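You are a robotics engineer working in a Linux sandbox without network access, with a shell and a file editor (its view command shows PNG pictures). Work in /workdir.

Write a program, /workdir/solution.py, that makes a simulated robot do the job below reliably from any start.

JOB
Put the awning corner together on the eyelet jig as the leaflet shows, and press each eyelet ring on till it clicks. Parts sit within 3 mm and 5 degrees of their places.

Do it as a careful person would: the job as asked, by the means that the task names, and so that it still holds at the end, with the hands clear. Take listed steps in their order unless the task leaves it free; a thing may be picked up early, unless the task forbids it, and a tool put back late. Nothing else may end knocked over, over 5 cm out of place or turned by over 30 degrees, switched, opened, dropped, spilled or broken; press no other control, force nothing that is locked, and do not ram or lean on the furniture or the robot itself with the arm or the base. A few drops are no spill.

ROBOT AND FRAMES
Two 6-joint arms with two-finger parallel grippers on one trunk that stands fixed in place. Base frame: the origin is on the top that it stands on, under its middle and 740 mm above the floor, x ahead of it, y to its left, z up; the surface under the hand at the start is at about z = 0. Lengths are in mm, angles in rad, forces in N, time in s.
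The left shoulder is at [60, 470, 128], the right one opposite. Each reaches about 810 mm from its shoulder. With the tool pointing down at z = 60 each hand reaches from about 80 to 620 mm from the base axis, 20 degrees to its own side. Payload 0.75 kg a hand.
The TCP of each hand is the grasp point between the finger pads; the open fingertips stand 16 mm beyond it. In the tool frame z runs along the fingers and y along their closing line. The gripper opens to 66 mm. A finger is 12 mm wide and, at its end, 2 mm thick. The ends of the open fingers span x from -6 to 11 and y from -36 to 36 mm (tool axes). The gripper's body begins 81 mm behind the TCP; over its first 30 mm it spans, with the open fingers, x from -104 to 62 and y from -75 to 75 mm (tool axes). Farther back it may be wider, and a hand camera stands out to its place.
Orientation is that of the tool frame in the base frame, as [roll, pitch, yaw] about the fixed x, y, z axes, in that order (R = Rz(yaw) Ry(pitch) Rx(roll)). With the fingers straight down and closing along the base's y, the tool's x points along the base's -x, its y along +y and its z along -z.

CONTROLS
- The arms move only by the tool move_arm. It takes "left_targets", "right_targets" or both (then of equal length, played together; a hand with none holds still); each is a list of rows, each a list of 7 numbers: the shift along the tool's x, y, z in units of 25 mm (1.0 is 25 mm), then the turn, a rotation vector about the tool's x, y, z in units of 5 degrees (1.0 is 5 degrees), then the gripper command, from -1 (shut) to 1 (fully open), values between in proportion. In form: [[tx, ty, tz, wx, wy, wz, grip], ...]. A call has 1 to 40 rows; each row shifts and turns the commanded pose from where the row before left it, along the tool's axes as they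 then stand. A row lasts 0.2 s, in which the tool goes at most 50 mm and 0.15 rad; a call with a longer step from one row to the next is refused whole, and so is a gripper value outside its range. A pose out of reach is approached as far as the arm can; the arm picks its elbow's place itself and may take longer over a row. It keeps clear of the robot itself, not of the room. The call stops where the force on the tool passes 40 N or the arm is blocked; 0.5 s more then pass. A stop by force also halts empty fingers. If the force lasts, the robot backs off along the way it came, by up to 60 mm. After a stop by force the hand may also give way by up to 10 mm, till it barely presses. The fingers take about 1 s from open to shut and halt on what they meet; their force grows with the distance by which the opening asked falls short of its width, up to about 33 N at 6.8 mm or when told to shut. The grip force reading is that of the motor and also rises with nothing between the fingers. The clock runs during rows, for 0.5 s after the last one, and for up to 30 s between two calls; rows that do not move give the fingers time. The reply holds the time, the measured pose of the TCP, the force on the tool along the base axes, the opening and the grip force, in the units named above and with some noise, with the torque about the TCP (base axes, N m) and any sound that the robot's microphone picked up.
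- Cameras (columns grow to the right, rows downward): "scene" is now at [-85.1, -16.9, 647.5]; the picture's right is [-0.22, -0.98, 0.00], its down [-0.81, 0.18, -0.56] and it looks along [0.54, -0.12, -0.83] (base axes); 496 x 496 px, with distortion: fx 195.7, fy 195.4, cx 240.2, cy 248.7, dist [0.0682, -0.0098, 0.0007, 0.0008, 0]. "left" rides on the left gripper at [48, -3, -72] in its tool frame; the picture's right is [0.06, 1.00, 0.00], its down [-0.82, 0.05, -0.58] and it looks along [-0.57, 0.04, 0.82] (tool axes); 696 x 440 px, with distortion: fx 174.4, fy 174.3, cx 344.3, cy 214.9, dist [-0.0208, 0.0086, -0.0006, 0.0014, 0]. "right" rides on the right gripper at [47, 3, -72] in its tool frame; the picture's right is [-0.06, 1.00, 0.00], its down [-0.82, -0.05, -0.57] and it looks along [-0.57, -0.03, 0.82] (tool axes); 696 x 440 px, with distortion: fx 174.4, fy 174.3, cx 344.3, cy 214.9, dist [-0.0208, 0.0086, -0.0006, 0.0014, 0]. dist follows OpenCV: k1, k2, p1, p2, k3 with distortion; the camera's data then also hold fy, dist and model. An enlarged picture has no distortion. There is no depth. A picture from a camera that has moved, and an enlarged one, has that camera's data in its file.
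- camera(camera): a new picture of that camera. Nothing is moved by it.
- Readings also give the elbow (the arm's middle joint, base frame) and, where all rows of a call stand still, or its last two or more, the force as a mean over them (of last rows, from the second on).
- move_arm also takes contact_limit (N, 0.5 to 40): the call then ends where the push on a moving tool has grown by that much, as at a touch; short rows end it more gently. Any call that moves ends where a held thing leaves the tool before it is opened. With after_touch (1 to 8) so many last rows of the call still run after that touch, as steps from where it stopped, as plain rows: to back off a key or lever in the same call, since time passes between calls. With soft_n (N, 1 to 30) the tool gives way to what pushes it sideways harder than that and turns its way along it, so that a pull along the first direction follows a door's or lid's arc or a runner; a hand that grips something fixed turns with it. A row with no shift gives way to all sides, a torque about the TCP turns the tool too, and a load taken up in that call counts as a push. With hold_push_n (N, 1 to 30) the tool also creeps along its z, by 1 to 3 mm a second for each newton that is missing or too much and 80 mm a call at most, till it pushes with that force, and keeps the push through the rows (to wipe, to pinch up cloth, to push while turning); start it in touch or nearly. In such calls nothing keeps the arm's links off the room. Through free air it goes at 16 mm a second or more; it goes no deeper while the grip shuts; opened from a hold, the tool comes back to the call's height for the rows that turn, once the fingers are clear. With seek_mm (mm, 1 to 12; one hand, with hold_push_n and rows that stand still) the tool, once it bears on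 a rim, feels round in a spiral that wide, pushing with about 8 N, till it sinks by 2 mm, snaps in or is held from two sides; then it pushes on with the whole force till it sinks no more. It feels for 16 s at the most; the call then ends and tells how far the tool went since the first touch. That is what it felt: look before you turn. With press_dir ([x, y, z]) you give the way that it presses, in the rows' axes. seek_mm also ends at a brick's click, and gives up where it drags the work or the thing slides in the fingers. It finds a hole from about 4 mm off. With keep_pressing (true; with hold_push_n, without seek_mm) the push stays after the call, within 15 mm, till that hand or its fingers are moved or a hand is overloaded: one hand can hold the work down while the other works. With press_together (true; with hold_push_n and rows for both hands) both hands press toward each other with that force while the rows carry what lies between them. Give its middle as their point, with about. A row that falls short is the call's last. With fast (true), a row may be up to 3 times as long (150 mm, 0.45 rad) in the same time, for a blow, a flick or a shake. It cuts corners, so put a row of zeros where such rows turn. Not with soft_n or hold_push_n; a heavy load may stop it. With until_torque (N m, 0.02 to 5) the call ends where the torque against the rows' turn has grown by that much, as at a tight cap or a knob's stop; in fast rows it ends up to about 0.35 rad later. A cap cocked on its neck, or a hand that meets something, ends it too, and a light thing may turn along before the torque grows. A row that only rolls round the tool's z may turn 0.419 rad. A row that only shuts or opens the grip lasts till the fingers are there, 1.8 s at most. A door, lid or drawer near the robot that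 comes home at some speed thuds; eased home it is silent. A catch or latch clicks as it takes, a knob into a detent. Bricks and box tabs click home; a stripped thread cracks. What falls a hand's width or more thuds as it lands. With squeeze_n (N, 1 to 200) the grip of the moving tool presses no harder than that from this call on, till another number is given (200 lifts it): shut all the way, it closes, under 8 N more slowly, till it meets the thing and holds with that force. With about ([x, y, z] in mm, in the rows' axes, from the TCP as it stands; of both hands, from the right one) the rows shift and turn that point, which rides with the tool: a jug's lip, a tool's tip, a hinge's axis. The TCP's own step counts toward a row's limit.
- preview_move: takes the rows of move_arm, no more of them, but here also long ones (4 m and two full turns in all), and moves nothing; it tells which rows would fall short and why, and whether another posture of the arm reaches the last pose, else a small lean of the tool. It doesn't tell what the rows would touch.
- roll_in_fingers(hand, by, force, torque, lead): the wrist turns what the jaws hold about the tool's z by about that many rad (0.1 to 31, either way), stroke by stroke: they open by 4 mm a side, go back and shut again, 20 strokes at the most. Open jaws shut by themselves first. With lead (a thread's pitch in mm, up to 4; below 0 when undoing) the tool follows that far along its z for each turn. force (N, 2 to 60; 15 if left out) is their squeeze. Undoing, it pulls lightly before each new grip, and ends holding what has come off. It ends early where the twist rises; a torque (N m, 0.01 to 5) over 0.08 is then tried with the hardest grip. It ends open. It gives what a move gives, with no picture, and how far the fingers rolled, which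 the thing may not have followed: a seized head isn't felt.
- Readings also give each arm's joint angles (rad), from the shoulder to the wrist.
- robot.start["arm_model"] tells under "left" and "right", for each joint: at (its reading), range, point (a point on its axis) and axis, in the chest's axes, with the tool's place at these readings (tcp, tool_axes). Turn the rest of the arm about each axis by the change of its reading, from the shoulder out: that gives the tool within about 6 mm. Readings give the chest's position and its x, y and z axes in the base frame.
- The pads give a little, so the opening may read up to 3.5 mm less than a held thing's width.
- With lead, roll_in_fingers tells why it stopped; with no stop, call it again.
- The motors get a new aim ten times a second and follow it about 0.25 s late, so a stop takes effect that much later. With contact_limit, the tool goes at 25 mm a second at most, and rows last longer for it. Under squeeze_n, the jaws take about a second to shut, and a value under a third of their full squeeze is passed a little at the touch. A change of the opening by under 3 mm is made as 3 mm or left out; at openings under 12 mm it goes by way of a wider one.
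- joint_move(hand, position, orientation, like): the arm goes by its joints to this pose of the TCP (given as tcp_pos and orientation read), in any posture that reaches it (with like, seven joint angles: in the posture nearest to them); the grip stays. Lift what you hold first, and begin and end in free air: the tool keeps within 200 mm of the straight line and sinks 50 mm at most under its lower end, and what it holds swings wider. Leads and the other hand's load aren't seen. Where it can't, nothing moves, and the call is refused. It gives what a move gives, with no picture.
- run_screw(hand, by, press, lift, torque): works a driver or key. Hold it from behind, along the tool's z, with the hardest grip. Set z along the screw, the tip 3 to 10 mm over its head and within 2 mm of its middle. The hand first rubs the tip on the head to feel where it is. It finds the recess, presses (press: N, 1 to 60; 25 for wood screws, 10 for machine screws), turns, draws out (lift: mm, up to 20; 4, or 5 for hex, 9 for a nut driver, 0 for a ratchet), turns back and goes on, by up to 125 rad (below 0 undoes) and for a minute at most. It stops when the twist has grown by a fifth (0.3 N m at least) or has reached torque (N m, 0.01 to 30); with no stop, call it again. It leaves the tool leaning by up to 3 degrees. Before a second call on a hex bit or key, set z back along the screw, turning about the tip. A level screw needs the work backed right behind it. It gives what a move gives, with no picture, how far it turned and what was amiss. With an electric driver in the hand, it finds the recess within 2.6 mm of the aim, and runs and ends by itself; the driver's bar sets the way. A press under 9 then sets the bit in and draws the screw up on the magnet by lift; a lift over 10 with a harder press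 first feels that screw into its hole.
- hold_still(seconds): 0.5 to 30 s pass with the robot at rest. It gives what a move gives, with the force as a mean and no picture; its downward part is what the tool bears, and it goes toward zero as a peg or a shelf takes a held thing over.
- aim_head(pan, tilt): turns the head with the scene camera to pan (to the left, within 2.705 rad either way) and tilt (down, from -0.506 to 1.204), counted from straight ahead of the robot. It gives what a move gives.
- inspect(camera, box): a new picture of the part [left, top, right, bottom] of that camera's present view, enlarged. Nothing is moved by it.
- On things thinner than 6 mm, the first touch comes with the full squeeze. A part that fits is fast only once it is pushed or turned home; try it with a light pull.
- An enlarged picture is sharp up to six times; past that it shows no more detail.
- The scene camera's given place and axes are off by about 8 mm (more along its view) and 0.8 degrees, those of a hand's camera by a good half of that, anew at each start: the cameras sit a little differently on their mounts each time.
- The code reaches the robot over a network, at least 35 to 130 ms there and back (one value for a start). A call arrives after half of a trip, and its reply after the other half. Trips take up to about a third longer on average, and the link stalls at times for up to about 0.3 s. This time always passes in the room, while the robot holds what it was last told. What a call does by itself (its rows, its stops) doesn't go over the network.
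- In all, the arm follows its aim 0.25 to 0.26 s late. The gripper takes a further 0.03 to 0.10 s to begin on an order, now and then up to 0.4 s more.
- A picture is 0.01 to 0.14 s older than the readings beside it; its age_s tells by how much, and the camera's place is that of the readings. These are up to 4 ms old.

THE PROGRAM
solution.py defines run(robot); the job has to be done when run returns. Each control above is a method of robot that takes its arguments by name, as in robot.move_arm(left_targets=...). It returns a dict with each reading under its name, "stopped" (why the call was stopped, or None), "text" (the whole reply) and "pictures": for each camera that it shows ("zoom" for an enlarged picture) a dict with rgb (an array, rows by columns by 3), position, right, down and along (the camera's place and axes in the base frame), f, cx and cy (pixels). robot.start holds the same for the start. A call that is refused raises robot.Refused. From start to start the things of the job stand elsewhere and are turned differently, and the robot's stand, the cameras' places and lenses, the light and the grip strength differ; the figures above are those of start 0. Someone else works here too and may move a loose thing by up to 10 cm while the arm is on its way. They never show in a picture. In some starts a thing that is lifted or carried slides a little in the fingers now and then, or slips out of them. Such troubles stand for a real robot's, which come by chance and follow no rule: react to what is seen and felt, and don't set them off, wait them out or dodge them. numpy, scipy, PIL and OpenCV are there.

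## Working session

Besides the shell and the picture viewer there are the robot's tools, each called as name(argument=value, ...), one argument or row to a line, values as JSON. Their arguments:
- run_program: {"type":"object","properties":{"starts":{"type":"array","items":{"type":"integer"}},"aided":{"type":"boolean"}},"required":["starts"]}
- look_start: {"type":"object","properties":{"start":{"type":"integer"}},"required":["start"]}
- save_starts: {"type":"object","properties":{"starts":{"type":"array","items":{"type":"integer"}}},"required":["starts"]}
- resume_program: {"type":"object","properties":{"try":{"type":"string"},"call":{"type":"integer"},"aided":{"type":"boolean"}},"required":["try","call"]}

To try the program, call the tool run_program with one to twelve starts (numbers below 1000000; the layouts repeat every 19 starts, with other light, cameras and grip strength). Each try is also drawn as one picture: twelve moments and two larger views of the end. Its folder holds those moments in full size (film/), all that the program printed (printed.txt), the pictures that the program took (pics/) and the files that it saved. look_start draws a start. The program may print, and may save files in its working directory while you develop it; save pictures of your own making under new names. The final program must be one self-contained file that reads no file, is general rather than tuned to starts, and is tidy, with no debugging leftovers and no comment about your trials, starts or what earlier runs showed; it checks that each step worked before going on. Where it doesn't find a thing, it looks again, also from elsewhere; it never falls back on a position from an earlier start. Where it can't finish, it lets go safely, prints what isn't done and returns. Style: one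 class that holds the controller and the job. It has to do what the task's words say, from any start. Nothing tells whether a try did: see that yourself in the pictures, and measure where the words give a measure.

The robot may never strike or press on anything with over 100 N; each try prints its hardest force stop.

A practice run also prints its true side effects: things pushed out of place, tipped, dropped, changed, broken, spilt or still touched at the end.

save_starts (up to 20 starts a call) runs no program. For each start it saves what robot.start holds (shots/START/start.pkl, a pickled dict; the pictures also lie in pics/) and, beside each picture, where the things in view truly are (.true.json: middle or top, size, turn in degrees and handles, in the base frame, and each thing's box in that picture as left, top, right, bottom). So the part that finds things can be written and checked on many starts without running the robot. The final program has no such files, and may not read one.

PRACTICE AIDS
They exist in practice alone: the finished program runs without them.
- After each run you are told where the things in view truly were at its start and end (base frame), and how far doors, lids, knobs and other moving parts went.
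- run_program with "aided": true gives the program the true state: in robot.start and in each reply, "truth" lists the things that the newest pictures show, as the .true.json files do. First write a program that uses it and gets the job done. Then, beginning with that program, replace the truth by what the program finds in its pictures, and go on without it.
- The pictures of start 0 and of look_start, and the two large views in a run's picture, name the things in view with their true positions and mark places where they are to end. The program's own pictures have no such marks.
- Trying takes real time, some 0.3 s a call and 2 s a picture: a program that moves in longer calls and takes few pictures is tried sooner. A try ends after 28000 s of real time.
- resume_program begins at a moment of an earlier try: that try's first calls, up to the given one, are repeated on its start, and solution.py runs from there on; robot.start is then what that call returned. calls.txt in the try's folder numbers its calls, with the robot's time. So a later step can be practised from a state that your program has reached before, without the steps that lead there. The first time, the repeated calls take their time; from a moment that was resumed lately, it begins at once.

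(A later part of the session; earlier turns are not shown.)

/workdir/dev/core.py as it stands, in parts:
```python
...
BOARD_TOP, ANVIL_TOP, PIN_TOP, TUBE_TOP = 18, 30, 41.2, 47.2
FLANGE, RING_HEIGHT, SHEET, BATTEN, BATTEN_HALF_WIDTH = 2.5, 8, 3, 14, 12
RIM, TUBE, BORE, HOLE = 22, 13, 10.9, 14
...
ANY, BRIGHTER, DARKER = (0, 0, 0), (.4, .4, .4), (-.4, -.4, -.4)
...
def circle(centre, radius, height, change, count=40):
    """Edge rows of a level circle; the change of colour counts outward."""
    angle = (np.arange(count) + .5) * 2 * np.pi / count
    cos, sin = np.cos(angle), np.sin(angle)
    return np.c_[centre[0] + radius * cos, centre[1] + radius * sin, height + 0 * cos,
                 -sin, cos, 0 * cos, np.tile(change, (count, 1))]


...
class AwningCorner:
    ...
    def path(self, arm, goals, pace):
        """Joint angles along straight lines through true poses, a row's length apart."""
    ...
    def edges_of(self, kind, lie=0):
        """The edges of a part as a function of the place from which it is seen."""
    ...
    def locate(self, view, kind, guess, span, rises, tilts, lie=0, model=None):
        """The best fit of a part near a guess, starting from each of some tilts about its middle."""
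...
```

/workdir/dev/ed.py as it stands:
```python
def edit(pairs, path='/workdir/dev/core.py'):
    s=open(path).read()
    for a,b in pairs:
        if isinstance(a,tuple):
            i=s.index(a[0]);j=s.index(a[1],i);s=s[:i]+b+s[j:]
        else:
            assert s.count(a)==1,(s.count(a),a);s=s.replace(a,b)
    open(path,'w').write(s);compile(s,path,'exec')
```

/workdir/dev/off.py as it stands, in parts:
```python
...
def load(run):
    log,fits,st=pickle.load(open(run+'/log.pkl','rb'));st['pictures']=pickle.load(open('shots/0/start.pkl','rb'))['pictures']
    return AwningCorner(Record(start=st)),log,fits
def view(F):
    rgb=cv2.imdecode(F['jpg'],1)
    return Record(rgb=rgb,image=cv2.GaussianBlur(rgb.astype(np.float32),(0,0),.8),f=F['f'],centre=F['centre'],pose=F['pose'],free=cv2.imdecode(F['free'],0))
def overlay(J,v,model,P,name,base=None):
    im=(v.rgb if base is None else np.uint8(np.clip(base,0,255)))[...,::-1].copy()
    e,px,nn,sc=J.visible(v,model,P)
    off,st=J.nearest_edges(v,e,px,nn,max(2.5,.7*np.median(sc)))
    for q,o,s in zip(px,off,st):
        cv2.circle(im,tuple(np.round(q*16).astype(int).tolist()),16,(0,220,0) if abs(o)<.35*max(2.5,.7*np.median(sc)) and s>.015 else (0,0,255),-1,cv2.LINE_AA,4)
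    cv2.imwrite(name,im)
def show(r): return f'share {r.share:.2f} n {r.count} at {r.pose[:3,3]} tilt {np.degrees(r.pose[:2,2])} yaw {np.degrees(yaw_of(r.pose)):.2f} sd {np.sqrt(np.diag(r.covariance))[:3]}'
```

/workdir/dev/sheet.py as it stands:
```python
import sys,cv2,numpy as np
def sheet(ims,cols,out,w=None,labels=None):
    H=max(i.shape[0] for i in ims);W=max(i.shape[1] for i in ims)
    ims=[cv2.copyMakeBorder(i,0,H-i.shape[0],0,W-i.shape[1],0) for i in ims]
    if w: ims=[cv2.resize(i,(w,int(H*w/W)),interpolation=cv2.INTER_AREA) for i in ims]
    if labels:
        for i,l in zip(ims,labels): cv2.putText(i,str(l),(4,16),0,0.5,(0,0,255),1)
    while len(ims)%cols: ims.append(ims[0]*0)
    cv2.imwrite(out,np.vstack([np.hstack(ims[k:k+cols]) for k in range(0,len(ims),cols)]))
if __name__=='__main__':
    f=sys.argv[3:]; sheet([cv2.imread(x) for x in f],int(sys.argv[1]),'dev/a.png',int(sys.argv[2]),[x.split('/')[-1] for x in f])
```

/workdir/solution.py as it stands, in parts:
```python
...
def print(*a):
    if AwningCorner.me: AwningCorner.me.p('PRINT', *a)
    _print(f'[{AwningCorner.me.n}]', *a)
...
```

View /workdir/dev/a.png

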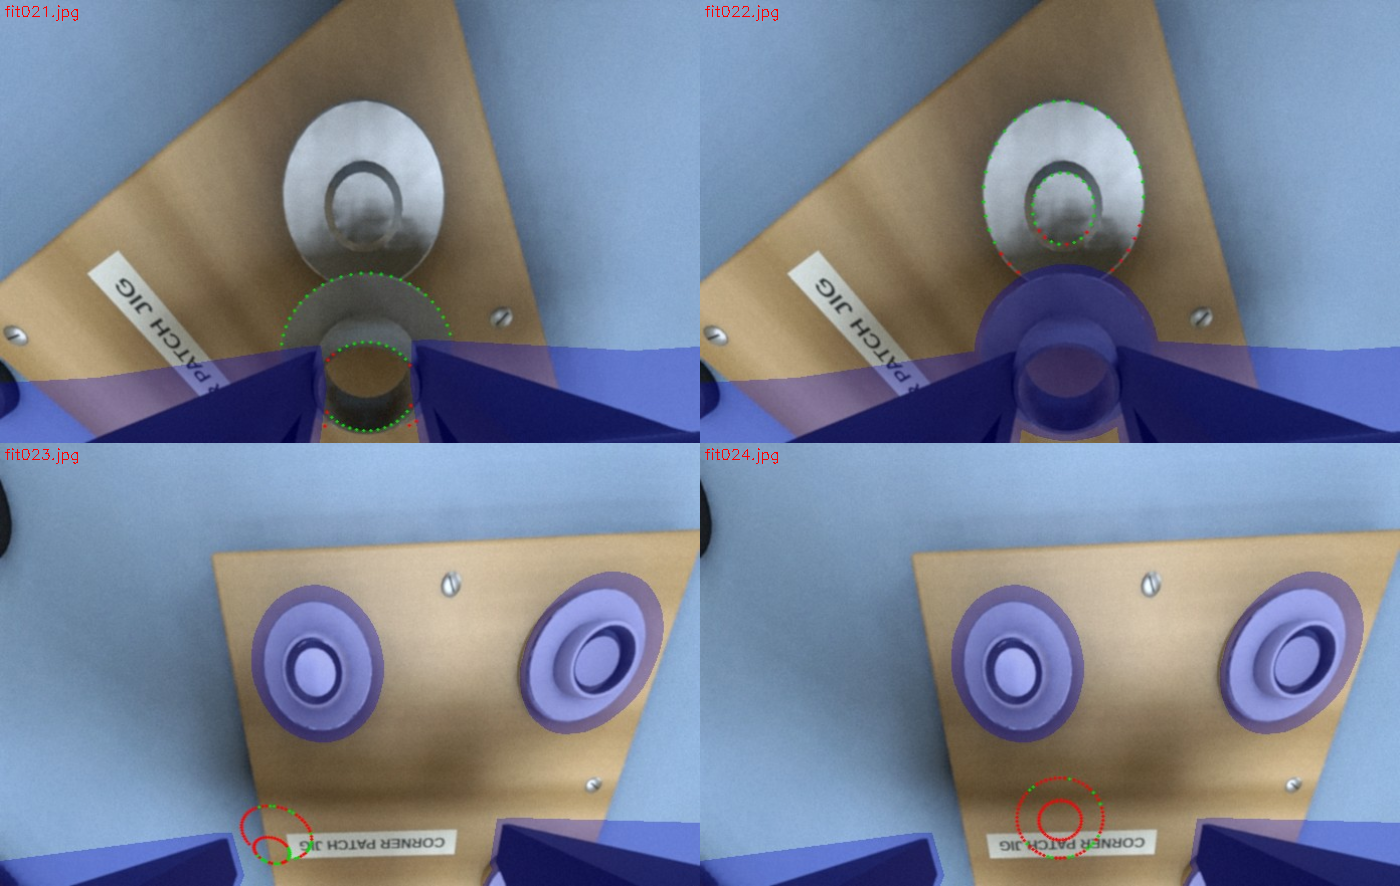

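```bash
cd /workdir; cat dev/off.py; cat dev/drop2.py; grep -n "barrel121\|PRINT" runs/025_start63/trace.txt | cut -c1-170 | head -50; python3 dev/sheet.py 2 700 runs/025_start58/fit0{44,80,20}.jpg runs/025_start58/fit137.jpg
```

```text
import pickle, numpy as np, sys, cv2
sys.path.insert(0,'/workdir/dev')
from core import *
np.set_printoptions(precision=2, suppress=True, linewidth=220)
def load(run):
    log,fits,st=pickle.load(open(run+'/log.pkl','rb'));st['pictures']=pickle.load(open('shots/0/start.pkl','rb'))['pictures']
    return AwningCorner(Record(start=st)),log,fits
def view(F):
    rgb=cv2.imdecode(F['jpg'],1)
    return Record(rgb=rgb,image=cv2.GaussianBlur(rgb.astype(np.float32),(0,0),.8),f=F['f'],centre=F['centre'],pose=F['pose'],free=cv2.imdecode(F['free'],0))
def overlay(J,v,model,P,name,base=None):
    im=(v.rgb if base is None else np.uint8(np.clip(base,0,255)))[...,::-1].copy()
    e,px,nn,sc=J.visible(v,model,P)
    off,st=J.nearest_edges(v,e,px,nn,max(2.5,.7*np.median(sc)))
    for q,o,s in zip(px,off,st):
        cv2.circle(im,tuple(np.round(q*16).astype(int).tolist()),16,(0,220,0) if abs(o)<.35*max(2.5,.7*np.median(sc)) and s>.015 else (0,0,255),-1,cv2.LINE_AA,4)
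    cv2.imwrite(name,im)
def show(r): return f'share {r.share:.2f} n {r.count} at {r.pose[:3,3]} tilt {np.degrees(r.pose[:2,2])} yaw {np.degrees(yaw_of(r.pose)):.2f} sd {np.sqrt(np.diag(r.covariance))[:3]}'

_D = AwningCorner
MOST_SETBACKS = 30
class AwningCorner(_D):
    cut = None; rng = None
    def carry(self, arm, place):
        if self.rng is None:
            self.rng = np.random.default_rng(int(abs(self.robot.start['left_tcp_pos'][0]) * 10) + SEED)
            self.todo = {(k, i) for k in DROP_KINDS for i in range(NEEDED[k])}
        key = arm.held.kind, len(self.placed[arm.held.kind])
        if sys._getframe(1).f_code.co_name != 'set_down' and key in self.todo:
            self.todo.remove(key); self.cut = True
        try: return _D.carry(self, arm, place)
        finally: self.cut = None
    def follow(self, arm, path, rest=0):
        if self.cut and len(path) > 3:
            self.cut = None
            fine = np.vstack([np.linspace(a, b, 6)[1:] for a, b in zip(path, path[1:])])
            P = np.array([(inv(self.jig) @ self.true_pose(arm, q) @ arm.held.pose)[:3, 3] for q in fine])
            edge = np.abs(box_distance(P, *BOARD) - 8) < 14
            post = norm(P[:, None, :2] - POSTS[:, :2], axis=-1).min(1) < 42
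            ok = np.nonzero((edge | post | (arm.held.kind in HALF_WIDTH)) & (P[:, 2] > 50))[0]
            n = self.rng.choice(ok) if len(ok) else len(fine) - 1
            _D.follow(self, arm, list(path[:n // 5 + 1]) + [fine[n]], 1)
            at = inv(self.jig) @ self.true_pose(arm) @ arm.held.pose
            arm.grip = 1.; self.send(arm, [], rest=1)
            raise RuntimeError(f'DROP {arm.held.kind} {at[:2,3].round()}')
        return _D.follow(self, arm, path, rest)
    def advance(self):
        if all(not self.missing(k) for k in DROP_KINDS): self.placed = {k: set(range(n)) for k, n in NEEDED.items()}; return
        return _D.advance(self)
27:[37 t59.8] PRINT Setback: DROP barrel [-29.  48.].
34:[45 t73.1]  fit13 sight_part:barrel121 share 0.86 n 86 at [171.3   32.22   0.85] tilt [3.86 3.48] yaw -133.05 d [-4.83  4.    0.85]
36:[45 t73.1] PRINT set upright barrel 121
40:[47 t77.9]  fit16 sight_part:barrel121 share 0.64 n 72 at [171.54  32.42   1.11] tilt [4.08 3.74] yaw -133.73 d [0.24 0.2  0.26]
41:[47 t77.9] PRINT Setback: the barrel is not where it was.
47:[52 t90.1]  fit19 sight_part:barrel121 share 0.83 n 83 at [171.43  32.06   0.91] tilt [3.88 3.33] yaw -133.13 d [-4.7   3.85  0.91]
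49:[52 t90.1] PRINT set upright barrel 121
54:[55 t103.6]  fit22 sight_part:barrel121 share 0.59 n 76 at [168.38  30.55  -6.53] tilt [2.21 2.67] yaw -133.94 d [-3.05 -1.52 -7.44]
55:[55 t103.6] PRINT Setback: the barrel is not where it was.
58:[58 t112.2] PRINT hunt barrel
61:[60 t117.1]  fit25 sight_part:barrel121 share 0.61 n 75 at [171.34  32.05  -2.2 ] tilt [3.11 3.16] yaw -133.81 d [-7.29 32.37 -2.2 ]
66:[68 t141.3]  fit28 sight_part:barrel121 share 0.00 n 0 at [207.67 -49.54   0.  ] tilt [0. 0.] yaw 0.0 d [0. 0. 0.]
69:[71 t148.7]  fit31 sight_part:barrel121 share 0.40 n 51 at [192.93   3.38  18.83] tilt [-0.44 -5.67] yaw -88.67 d [-15.07 -57.08  18.83]
73:[74 t162.9]  fit34 sight_part:barrel121 share 0.63 n 81 at [164.87 -35.25   0.5 ] tilt [ 8.28 -0.05] yaw -0.07 d [67.2  13.95  0.5 ]
78:[77 t177.7]  fit37 sight_part:barrel121 share 0.64 n 78 at [171.57  33.24  -2.54] tilt [3.37 2.07] yaw -134.93 d [ 73.57 -27.57  -2.54]
82:[80 t192.1]  fit40 sight_part:barrel121 share 0.00 n 0 at [317.67 -49.88   0.  ] tilt [0. 0.] yaw 0.0 d [0. 0. 0.]
86:[86 t206.1]  fit44 sight_part:barrel121 share 0.00 n 0 at [ 207.33 -159.53    0.  ] tilt [0. 0.] yaw 0.0 d [0. 0. 0.]
89:[88 t208.2]  fit47 sight_part:barrel121 share 0.63 n 81 at [ 146.66 -166.21   40.25] tilt [ 8.78 -0.04] yaw -0.2 d [49.34 -7.02 40.25]
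92:[90 t217.3]  fit50 sight_part:barrel121 share 0.33 n 28 at [ 390.5  -164.58   38.42] tilt [-1.39 -1.67] yaw 54.82 d [73.18 -4.7  38.42]
111:[113 t260.9] PRINT hunt barrel
115:[116 t271.9]  fit58 sight_part:barrel121 share 0.59 n 71 at [171.79  31.55  -0.91] tilt [2.15 4.48] yaw -133.12 d [-6.84 31.87 -0.91]
120:[124 t295.5]  fit61 sight_part:barrel121 share 0.00 n 0 at [207.67 -49.54   0.  ] tilt [0. 0.] yaw 0.0 d [0. 0. 0.]
123:[127 t302.5]  fit64 sight_part:barrel121 share 0.37 n 48 at [193.63   4.27  21.22] tilt [-0.15 -5.34] yaw -89.29 d [-14.38 -56.19  21.22]
127:[130 t316.5]  fit67 sight_part:barrel121 share 0.41 n 41 at [164.09 -33.14   1.33] tilt [ 8.95 -1.01] yaw -1.5 d [66.43 16.06  1.33]
132:[133 t331.5]  fit70 sight_part:barrel121 share 0.23 n 25 at [173.01   5.32  23.98] tilt [ 0.51 -4.21] yaw -92.37 d [ 75.   -55.49  23.98]
136:[136 t345.5]  fit73 sight_part:barrel121 share 0.00 n 0 at [317.67 -49.88   0.  ] tilt [0. 0.] yaw 0.0 d [0. 0. 0.]
140:[142 t359.3]  fit77 sight_part:barrel121 share 0.00 n 0 at [ 207.33 -159.53    0.  ] tilt [0. 0.] yaw 0.0 d [0. 0. 0.]
143:[144 t361.4]  fit80 sight_part:barrel121 share 0.21 n 27 at [ 145.91 -165.27   42.64] tilt [1.91 0.3 ] yaw -2.16 d [48.58 -6.08 42.64]
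146:[146 t370.4]  fit83 sight_part:barrel121 share 0.46 n 51 at [ 405.8  -164.53    6.78] tilt [-2.38 -2.26] yaw 32.59 d [88.47 -4.66  6.78]
154:[158 t397.4] PRINT Setback: DROP barrel [122.  -5.].
158:[164 t405.3] PRINT hunt barrel
161:[166 t409.9]  fit88 sight_part:barrel121 share 0.32 n 33 at [369.35 -65.07   6.87] tilt [-1.42 -0.92] yaw -167.74 d [41.1  -9.62  6.87]
165:[174 t426.3]  fit91 sight_part:barrel121 share 0.00 n 0 at [317.67 -49.88   0.  ] tilt [0. 0.] yaw 0.0 d [0. 0. 0.]
168:[176 t427.8]  fit94 sight_part:barrel121 share 0.00 n 16 at [512.8  -97.21  22.86] tilt [-1.72 -1.97] yaw -154.64 d [ 85.14 -46.99  22.86]
171:[178 t435.1]  fit97 sight_part:barrel121 share 0.31 n 27 at [ 389.87 -164.9    37.61] tilt [-1.89 -2.18] yaw 53.21 d [72.55 -5.03 37.61]
174:[181 t447.5]  fit100 sight_part:barrel121 share 0.26 n 34 at [327.29  -3.06   8.54] tilt [-1.38 -3.13] yaw -95.14 d [  9.28 -63.19   8.54]
177:[184 t460.6]  fit103 sight_part:barrel121 share 0.00 n 0 at [207.67 -49.54   0.  ] tilt [0. 0.] yaw 0.0 d [0. 0. 0.]
180:[186 t462.9]  fit106 sight_part:barrel121 share 0.40 n 40 at [ 459.12 -230.58   10.66] tilt [-3.38 -0.27] yaw -0.38 d [ 31.79 -70.37  10.66]
183:[189 t474.4]  fit109 sight_part:barrel121 share 0.38 n 29 at [494.76  51.6   18.19] tilt [-0.69 -0.48] yaw -14.8 d [66.76 -8.18 18.19]
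186:[192 t486.0]  fit112 sight_part:barrel121 share 0.00 n 0 at [ 207.33 -159.53    0.  ] tilt [0. 0.] yaw 0.0 d [0. 0. 0.]
189:[195 t492.8]  fit115 sight_part:barrel121 share 0.36 n 47 at [193.85   3.76  19.95] tilt [-0.04 -4.71] yaw -89.36 d [-14.16 -56.71  19.95]
194:[198 t510.4] PRINT hunt barrel
197:[200 t517.5]  fit119 sight_part:barrel121 share 0.34 n 38 at [375.83 -64.61   6.52] tilt [-6.91  0.23] yaw 159.19 d [47.58 -9.17  6.52]
201:[208 t533.8]  fit122 sight_part:barrel121 share 0.00 n 0 at [317.67 -49.88   0.  ] tilt [0. 0.] yaw 0.0 d [0. 0. 0.]
204:[210 t535.3]  fit125 sight_part:barrel121 share 0.00 n 12 at [472.15 -96.57  48.91] tilt [-1.75  2.12] yaw 131.19 d [ 44.48 -46.35  48.91]
207:[212 t543.3]  fit128 sight_part:barrel121 share 0.34 n 29 at [ 389.69 -164.45   38.84] tilt [-2.49 -2.58] yaw 52.54 d [72.37 -4.57 38.84]
210:[215 t556.0]  fit131 sight_part:barrel121 share 0.27 n 35 at [326.81  -3.32   8.55] tilt [-1.43 -2.12] yaw -93.85 d [  8.8  -63.45   8.55]
213:[218 t569.1]  fit134 sight_part:barrel121 share 0.00 n 0 at [207.67 -49.54   0.  ] tilt [0. 0.] yaw 0.0 d [0. 0. 0.]
216:[220 t571.3]  fit137 sight_part:barrel121 share 0.62 n 62 at [ 470.01 -227.16   -1.8 ] tilt [-10.71  -0.32] yaw -0.01 d [ 42.68 -66.95  -1.8 ]
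219:[223 t583.3]  fit140 sight_part:barrel121 share 0.44 n 30 at [480.34  56.17  33.19] tilt [-0.47  2.04] yaw -14.45 d [52.34 -3.62 33.19]
```

View /workdir/dev/a.png

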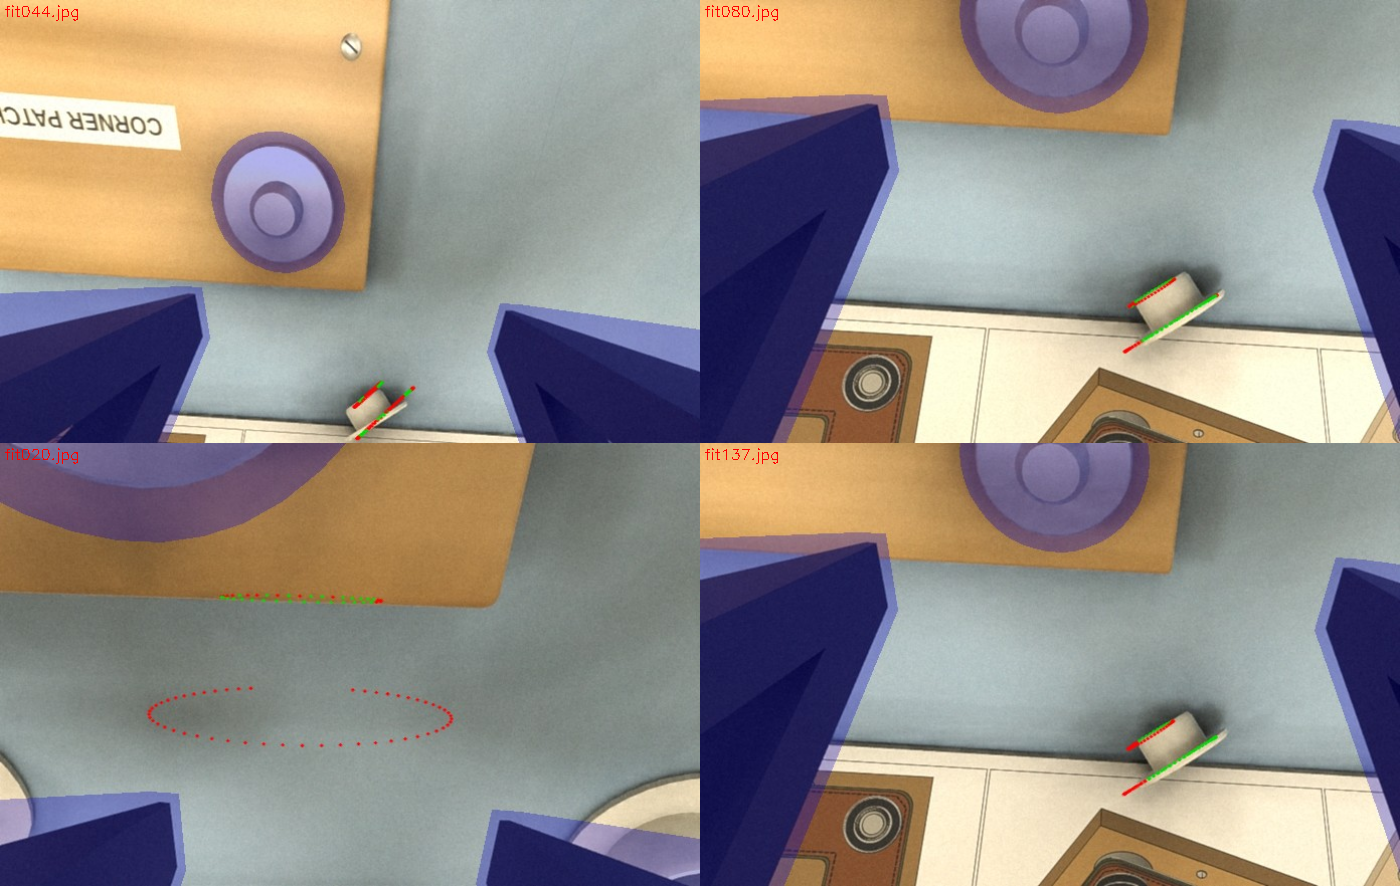

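```bash
cd /workdir; cat > /tmp/e1.py <<'EOF'
import sys; sys.path.insert(0,'/workdir/dev')
from ed import edit
edit(("""class AwningCorner:
""", """def silhouette(eye, cylinders, spacing=1.6):
    \"\"\"Edge rows along the joint outline of upright cylinders, each given by its radius, bottom and top.\"\"\"
    across = np.linalg.svd(eye[None])[2][1:]

    def flat(points):
        return np.float32(points @ across.T / (1 - points @ eye / (eye @ eye))[:, None])

    hulls, rows = [], []
    for radius, *heights in cylinders:
        points = np.vstack([circle((0, 0), radius, height, ANY)[:, :3] for height in heights])
        order = cv2.convexHull(flat(points), returnPoints=False).ravel()
        hulls.append(points[np.r_[order, order[0]]])
    for hull in hulls:
        lengths = np.r_[0, norm(np.diff(flat(hull), axis=0), axis=1).cumsum()]
        stops = np.arange(0, lengths[-1], spacing)
        points, ahead = (np.transpose([np.interp(stops + more, lengths, axis) for axis in hull.T]) for more in (0, .2))
        others = [flat(other) for other in hulls if other is not hull]
        shown = [all(cv2.pointPolygonTest(other, point, True) < -.5 for other in others)
                 for point in flat(points).tolist()]
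        rows.append(np.c_[points, (ahead - points) * 5, 0 * points][shown])
    return np.vstack(rows)


class AwningCorner:
"""),
("""    @staticmethod
    def ring_outline(eye):""", """    @staticmethod
    def side_edges(eye):
        \"\"\"The edges of a barrel that lies on its side.\"\"\"
        length = TUBE_TOP - ANVIL_TOP
        edges = silhouette(eye, [(RIM, 0, FLANGE), (TUBE, FLANGE, length)])
        if abs(eye[2] - length / 2) < .35 * norm(eye):
            return edges
        return np.vstack([edges, circle((0, 0), BORE, length * (eye[2] > 0), ANY, 28)])

    @staticmethod
    def ring_outline(eye):"""),
("""        upright = self.barrel_edges if kind == 'barrel' else self.ring_edges
""", """        upright = self.ring_edges if kind == 'ring' else self.side_edges if lie % 180 else self.barrel_edges
"""))
EOF
python3 /tmp/e1.py; cat > dev/s1.py <<'EOF'
from off import *
import time
cases=[('58',n,75) for n in (44,80,137,113,125,20)]+[('63',n,s) for n,s in ((13,36),(16,36),(19,36),(22,36),(25,75),(37,75),(58,75),(34,75),(47,75),(137,75))]
cache={}
for i,(r,n,span) in enumerate(cases):
    if r not in cache: cache[r]=load('runs/025_start'+r)
    J,log,fits=cache[r]
    F=[f for f in fits if f['nf']==n][0]; v=view(F); J.jig=F['jig']; J.placed=F['placed']
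    t=time.process_time()
    rises=np.arange(0,50,8) if span==75 else np.linspace(-.4,.4,5)*span
    f=J.locate(v,'barrel',F['guess'],span,rises,[(0,0)],121)
    print(r,n,show(f),round(time.process_time()-t,2))
    overlay(J,v,J.edges_of('barrel',121),f.pose,f'/tmp/s{i:02d}.png')
EOF
python3 dev/s1.py; python3 dev/sheet.py 4 480 /tmp/s??.png
```

```text
58 44 share 0.30 n 30 at [480.42  58.93   8.45] tilt [ 3.18 -1.11] yaw 55.96 sd [0.89 1.94 2.1 ] 4.06
58 80 share 0.59 n 59 at [492.08  51.22   9.62] tilt [-6.1  -3.77] yaw 43.38 sd [1.14 1.4  1.48] 3.78
58 137 share 0.52 n 52 at [493.01  49.99   9.29] tilt [-5.2  -4.35] yaw 44.15 sd [1.21 1.41 1.58] 3.88
58 113 share 0.63 n 81 at [374.06  48.86   7.8 ] tilt [ -0.   -11.36] yaw -90.24 sd [1.28 2.91 3.6 ] 4.26
58 125 share 0.72 n 72 at [ 516.48 -121.61   -3.07] tilt [-11.59  -1.1 ] yaw -0.90 sd [1.62 1.33 1.8 ] 3.82
58 20 share 0.00 n 6 at [403.96   7.73   6.66] tilt [ 2.77 -0.3 ] yaw -0.37 sd [1.6  2.5  3.12] 3.94
63 13 share 0.86 n 86 at [171.3   32.22   0.85] tilt [3.86 3.48] yaw -133.05 sd [0.12 1.25 0.47] 1.78
63 16 share 0.64 n 72 at [171.54  32.42   1.11] tilt [4.08 3.74] yaw -133.73 sd [0.09 1.22 0.45] 1.82
63 19 share 0.83 n 83 at [171.43  32.06   0.91] tilt [3.88 3.33] yaw -133.13 sd [0.12 1.25 0.5 ] 1.77
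63 22 share 0.59 n 76 at [168.38  30.55  -6.53] tilt [2.21 2.67] yaw -133.94 sd [0.18 1.22 0.5 ] 1.82
63 25 share 0.61 n 75 at [171.34  32.05  -2.2 ] tilt [3.11 3.16] yaw -133.81 sd [0.1  1.25 0.91] 4.54
63 37 share 0.64 n 78 at [171.57  33.24  -2.54] tilt [3.37 2.07] yaw -134.93 sd [0.26 1.31 1.19] 4.51
63 58 share 0.59 n 71 at [171.79  31.55  -0.91] tilt [2.15 4.48] yaw -133.12 sd [0.3  1.21 0.81] 5.25
63 34 share 0.63 n 81 at [164.87 -35.25   0.5 ] tilt [ 8.28 -0.05] yaw -0.07 sd [1.45 2.52 3.48] 5.53
63 47 share 0.63 n 81 at [ 146.66 -166.21   40.25] tilt [ 8.78 -0.04] yaw -0.20 sd [1.43 2.93 3.51] 5.63
63 137 share 0.62 n 62 at [ 470.01 -227.16   -1.8 ] tilt [-10.71  -0.32] yaw -0.01 sd [1.96 1.41 2.21] 4.96Traceback (most recent call last):
  File "/tmp/e1.py", line 3, in <module>
    edit(("""class AwningCorner:
    ~~~~^^^^^^^^^^^^^^^^^^^^^^^^
    """, """def silhouette(eye, cylinders, spacing=1.6):
    ^^^^^^^^^^^^^^^^^^^^^^^^^^^^^^^^^^^^^^^^^^^^^^^^^^^^
    ...<37 lines>...
    """, """        upright = self.ring_edges if kind == 'ring' else self.side_edges if lie % 180 else self.barrel_edges
    ^^^^^^^^^^^^^^^^^^^^^^^^^^^^^^^^^^^^^^^^^^^^^^^^^^^^^^^^^^^^^^^^^^^^^^^^^^^^^^^^^^^^^^^^^^^^^^^^^^^^^^^^^^^^^^^^^^^^
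    """))
    ^^^^^
TypeError: edit() takes from 1 to 2 positional arguments but 3 were given
```

View /workdir/dev/a.png

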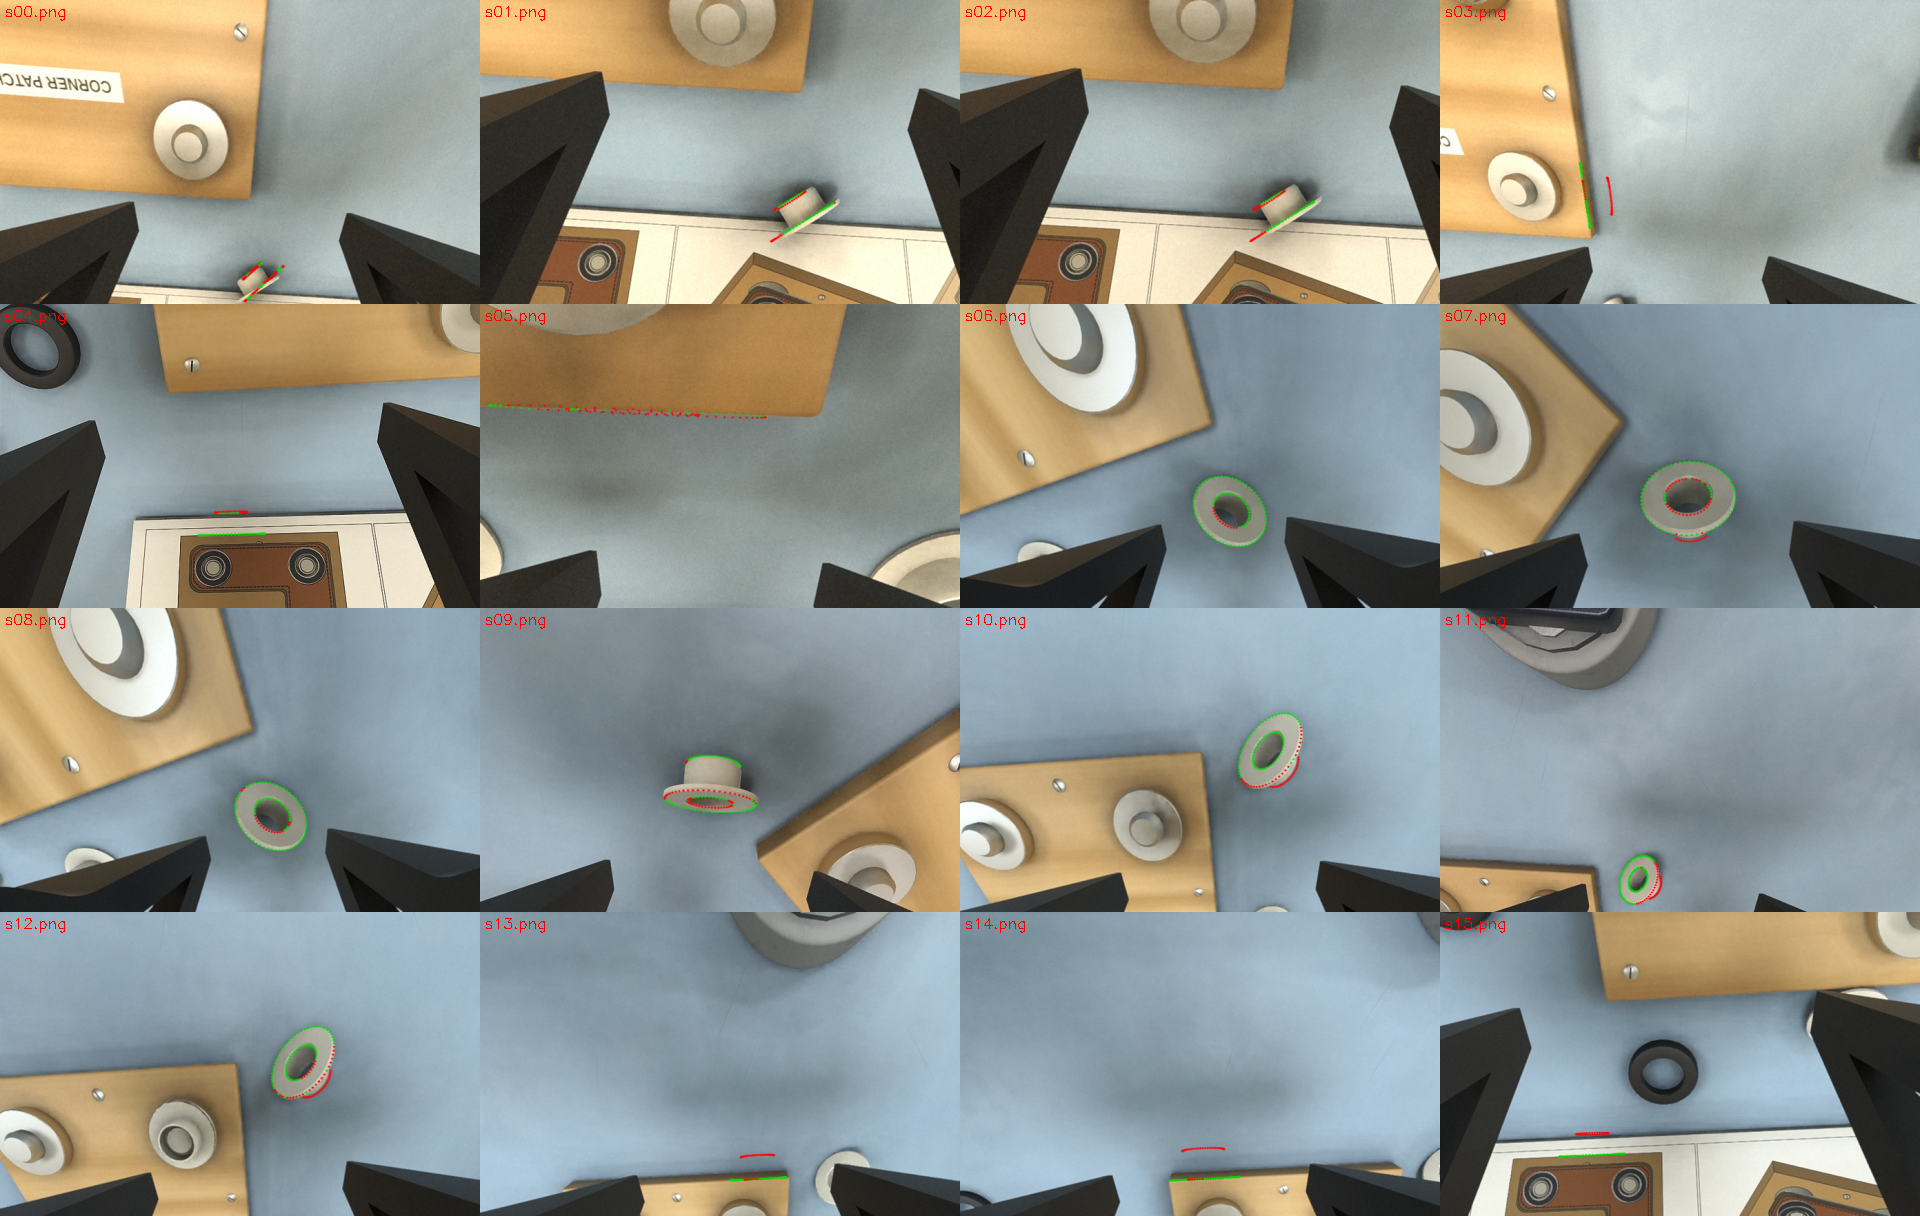

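```bash
cd /workdir; cat dev/ed.py; sed -i 's/^edit((/edit([(/; $ s/"""))$/""")])/' /tmp/e1.py; python3 /tmp/e1.py && python3 dev/s1.py; python3 dev/sheet.py 4 480 /tmp/s??.png
```

```text
def edit(pairs, path='/workdir/dev/core.py'):
    s=open(path).read()
    for a,b in pairs:
        if isinstance(a,tuple):
            i=s.index(a[0]);j=s.index(a[1],i);s=s[:i]+b+s[j:]
        else:
            assert s.count(a)==1,(s.count(a),a);s=s.replace(a,b)
    open(path,'w').write(s);compile(s,path,'exec')
58 44 share 0.97 n 70 at [494.08  54.81   1.15] tilt [-1.97 -2.54] yaw 42.82 sd [0.8  1.29 1.22] 3.93
58 80 share 0.79 n 60 at [490.27  56.08   5.97] tilt [-1.7  -6.63] yaw 46.23 sd [0.76 1.24 1.07] 3.94
58 137 share 0.34 n 26 at [491.94  52.38  -1.03] tilt [-1.76  0.9 ] yaw -12.69 sd [1.15 1.3  1.63] 3.72
58 113 share 0.38 n 28 at [381.41  47.2    2.21] tilt [ 0.   -4.78] yaw -91.90 sd [0.73 1.18 2.04] 3.45
58 125 share 0.38 n 39 at [ 535.16 -148.8    -2.01] tilt [2.35 1.68] yaw -108.06 sd [0.21 1.68 1.29] 3.13
58 20 share 0.00 n 0 at [424.07 -40.85   9.04] tilt [0. 0.] yaw 0.00 sd [3. 3. 4.] 3.17
63 13 share 0.95 n 96 at [171.54  32.5   -0.09] tilt [2.01 2.39] yaw -133.32 sd [0.1  0.75 0.45] 1.39
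63 16 share 0.88 n 91 at [171.82  32.59  -0.34] tilt [2.6  2.38] yaw -133.68 sd [0.09 0.71 0.46] 1.42
63 19 share 0.87 n 89 at [171.81  32.23  -0.2 ] tilt [1.66 2.68] yaw -133.05 sd [0.1  0.78 0.48] 1.42
63 22 share 0.77 n 58 at [168.08  31.01  -6.03] tilt [3.29 2.16] yaw -134.73 sd [0.23 0.97 0.65] 1.44
63 25 share 0.79 n 82 at [171.35  32.13  -2.74] tilt [2.78 2.84] yaw -133.77 sd [0.1  0.84 0.76] 3.73
63 37 share 0.83 n 85 at [172.21  33.03  -4.08] tilt [3.48 1.58] yaw -134.85 sd [0.23 1.07 1.05] 3.5
63 58 share 0.83 n 85 at [171.14  32.46  -2.69] tilt [3.68 1.88] yaw -134.55 sd [0.1  0.84 0.75] 3.59
63 34 share 0.00 n 14 at [168.94 -32.23   1.37] tilt [ 5.42 -0.45] yaw -0.20 sd [1.58 1.25 3.51] 3.59
63 47 share 0.00 n 16 at [ 164.89 -174.34    1.58] tilt [ 3.43 -0.98] yaw -0.49 sd [1.33 1.38 3.15] 3.6
63 137 share 0.78 n 87 at [ 407.47 -172.66  -13.57] tilt [ 1.57 -3.78] yaw 170.55 sd [0.4  0.72 0.78] 3.21
```

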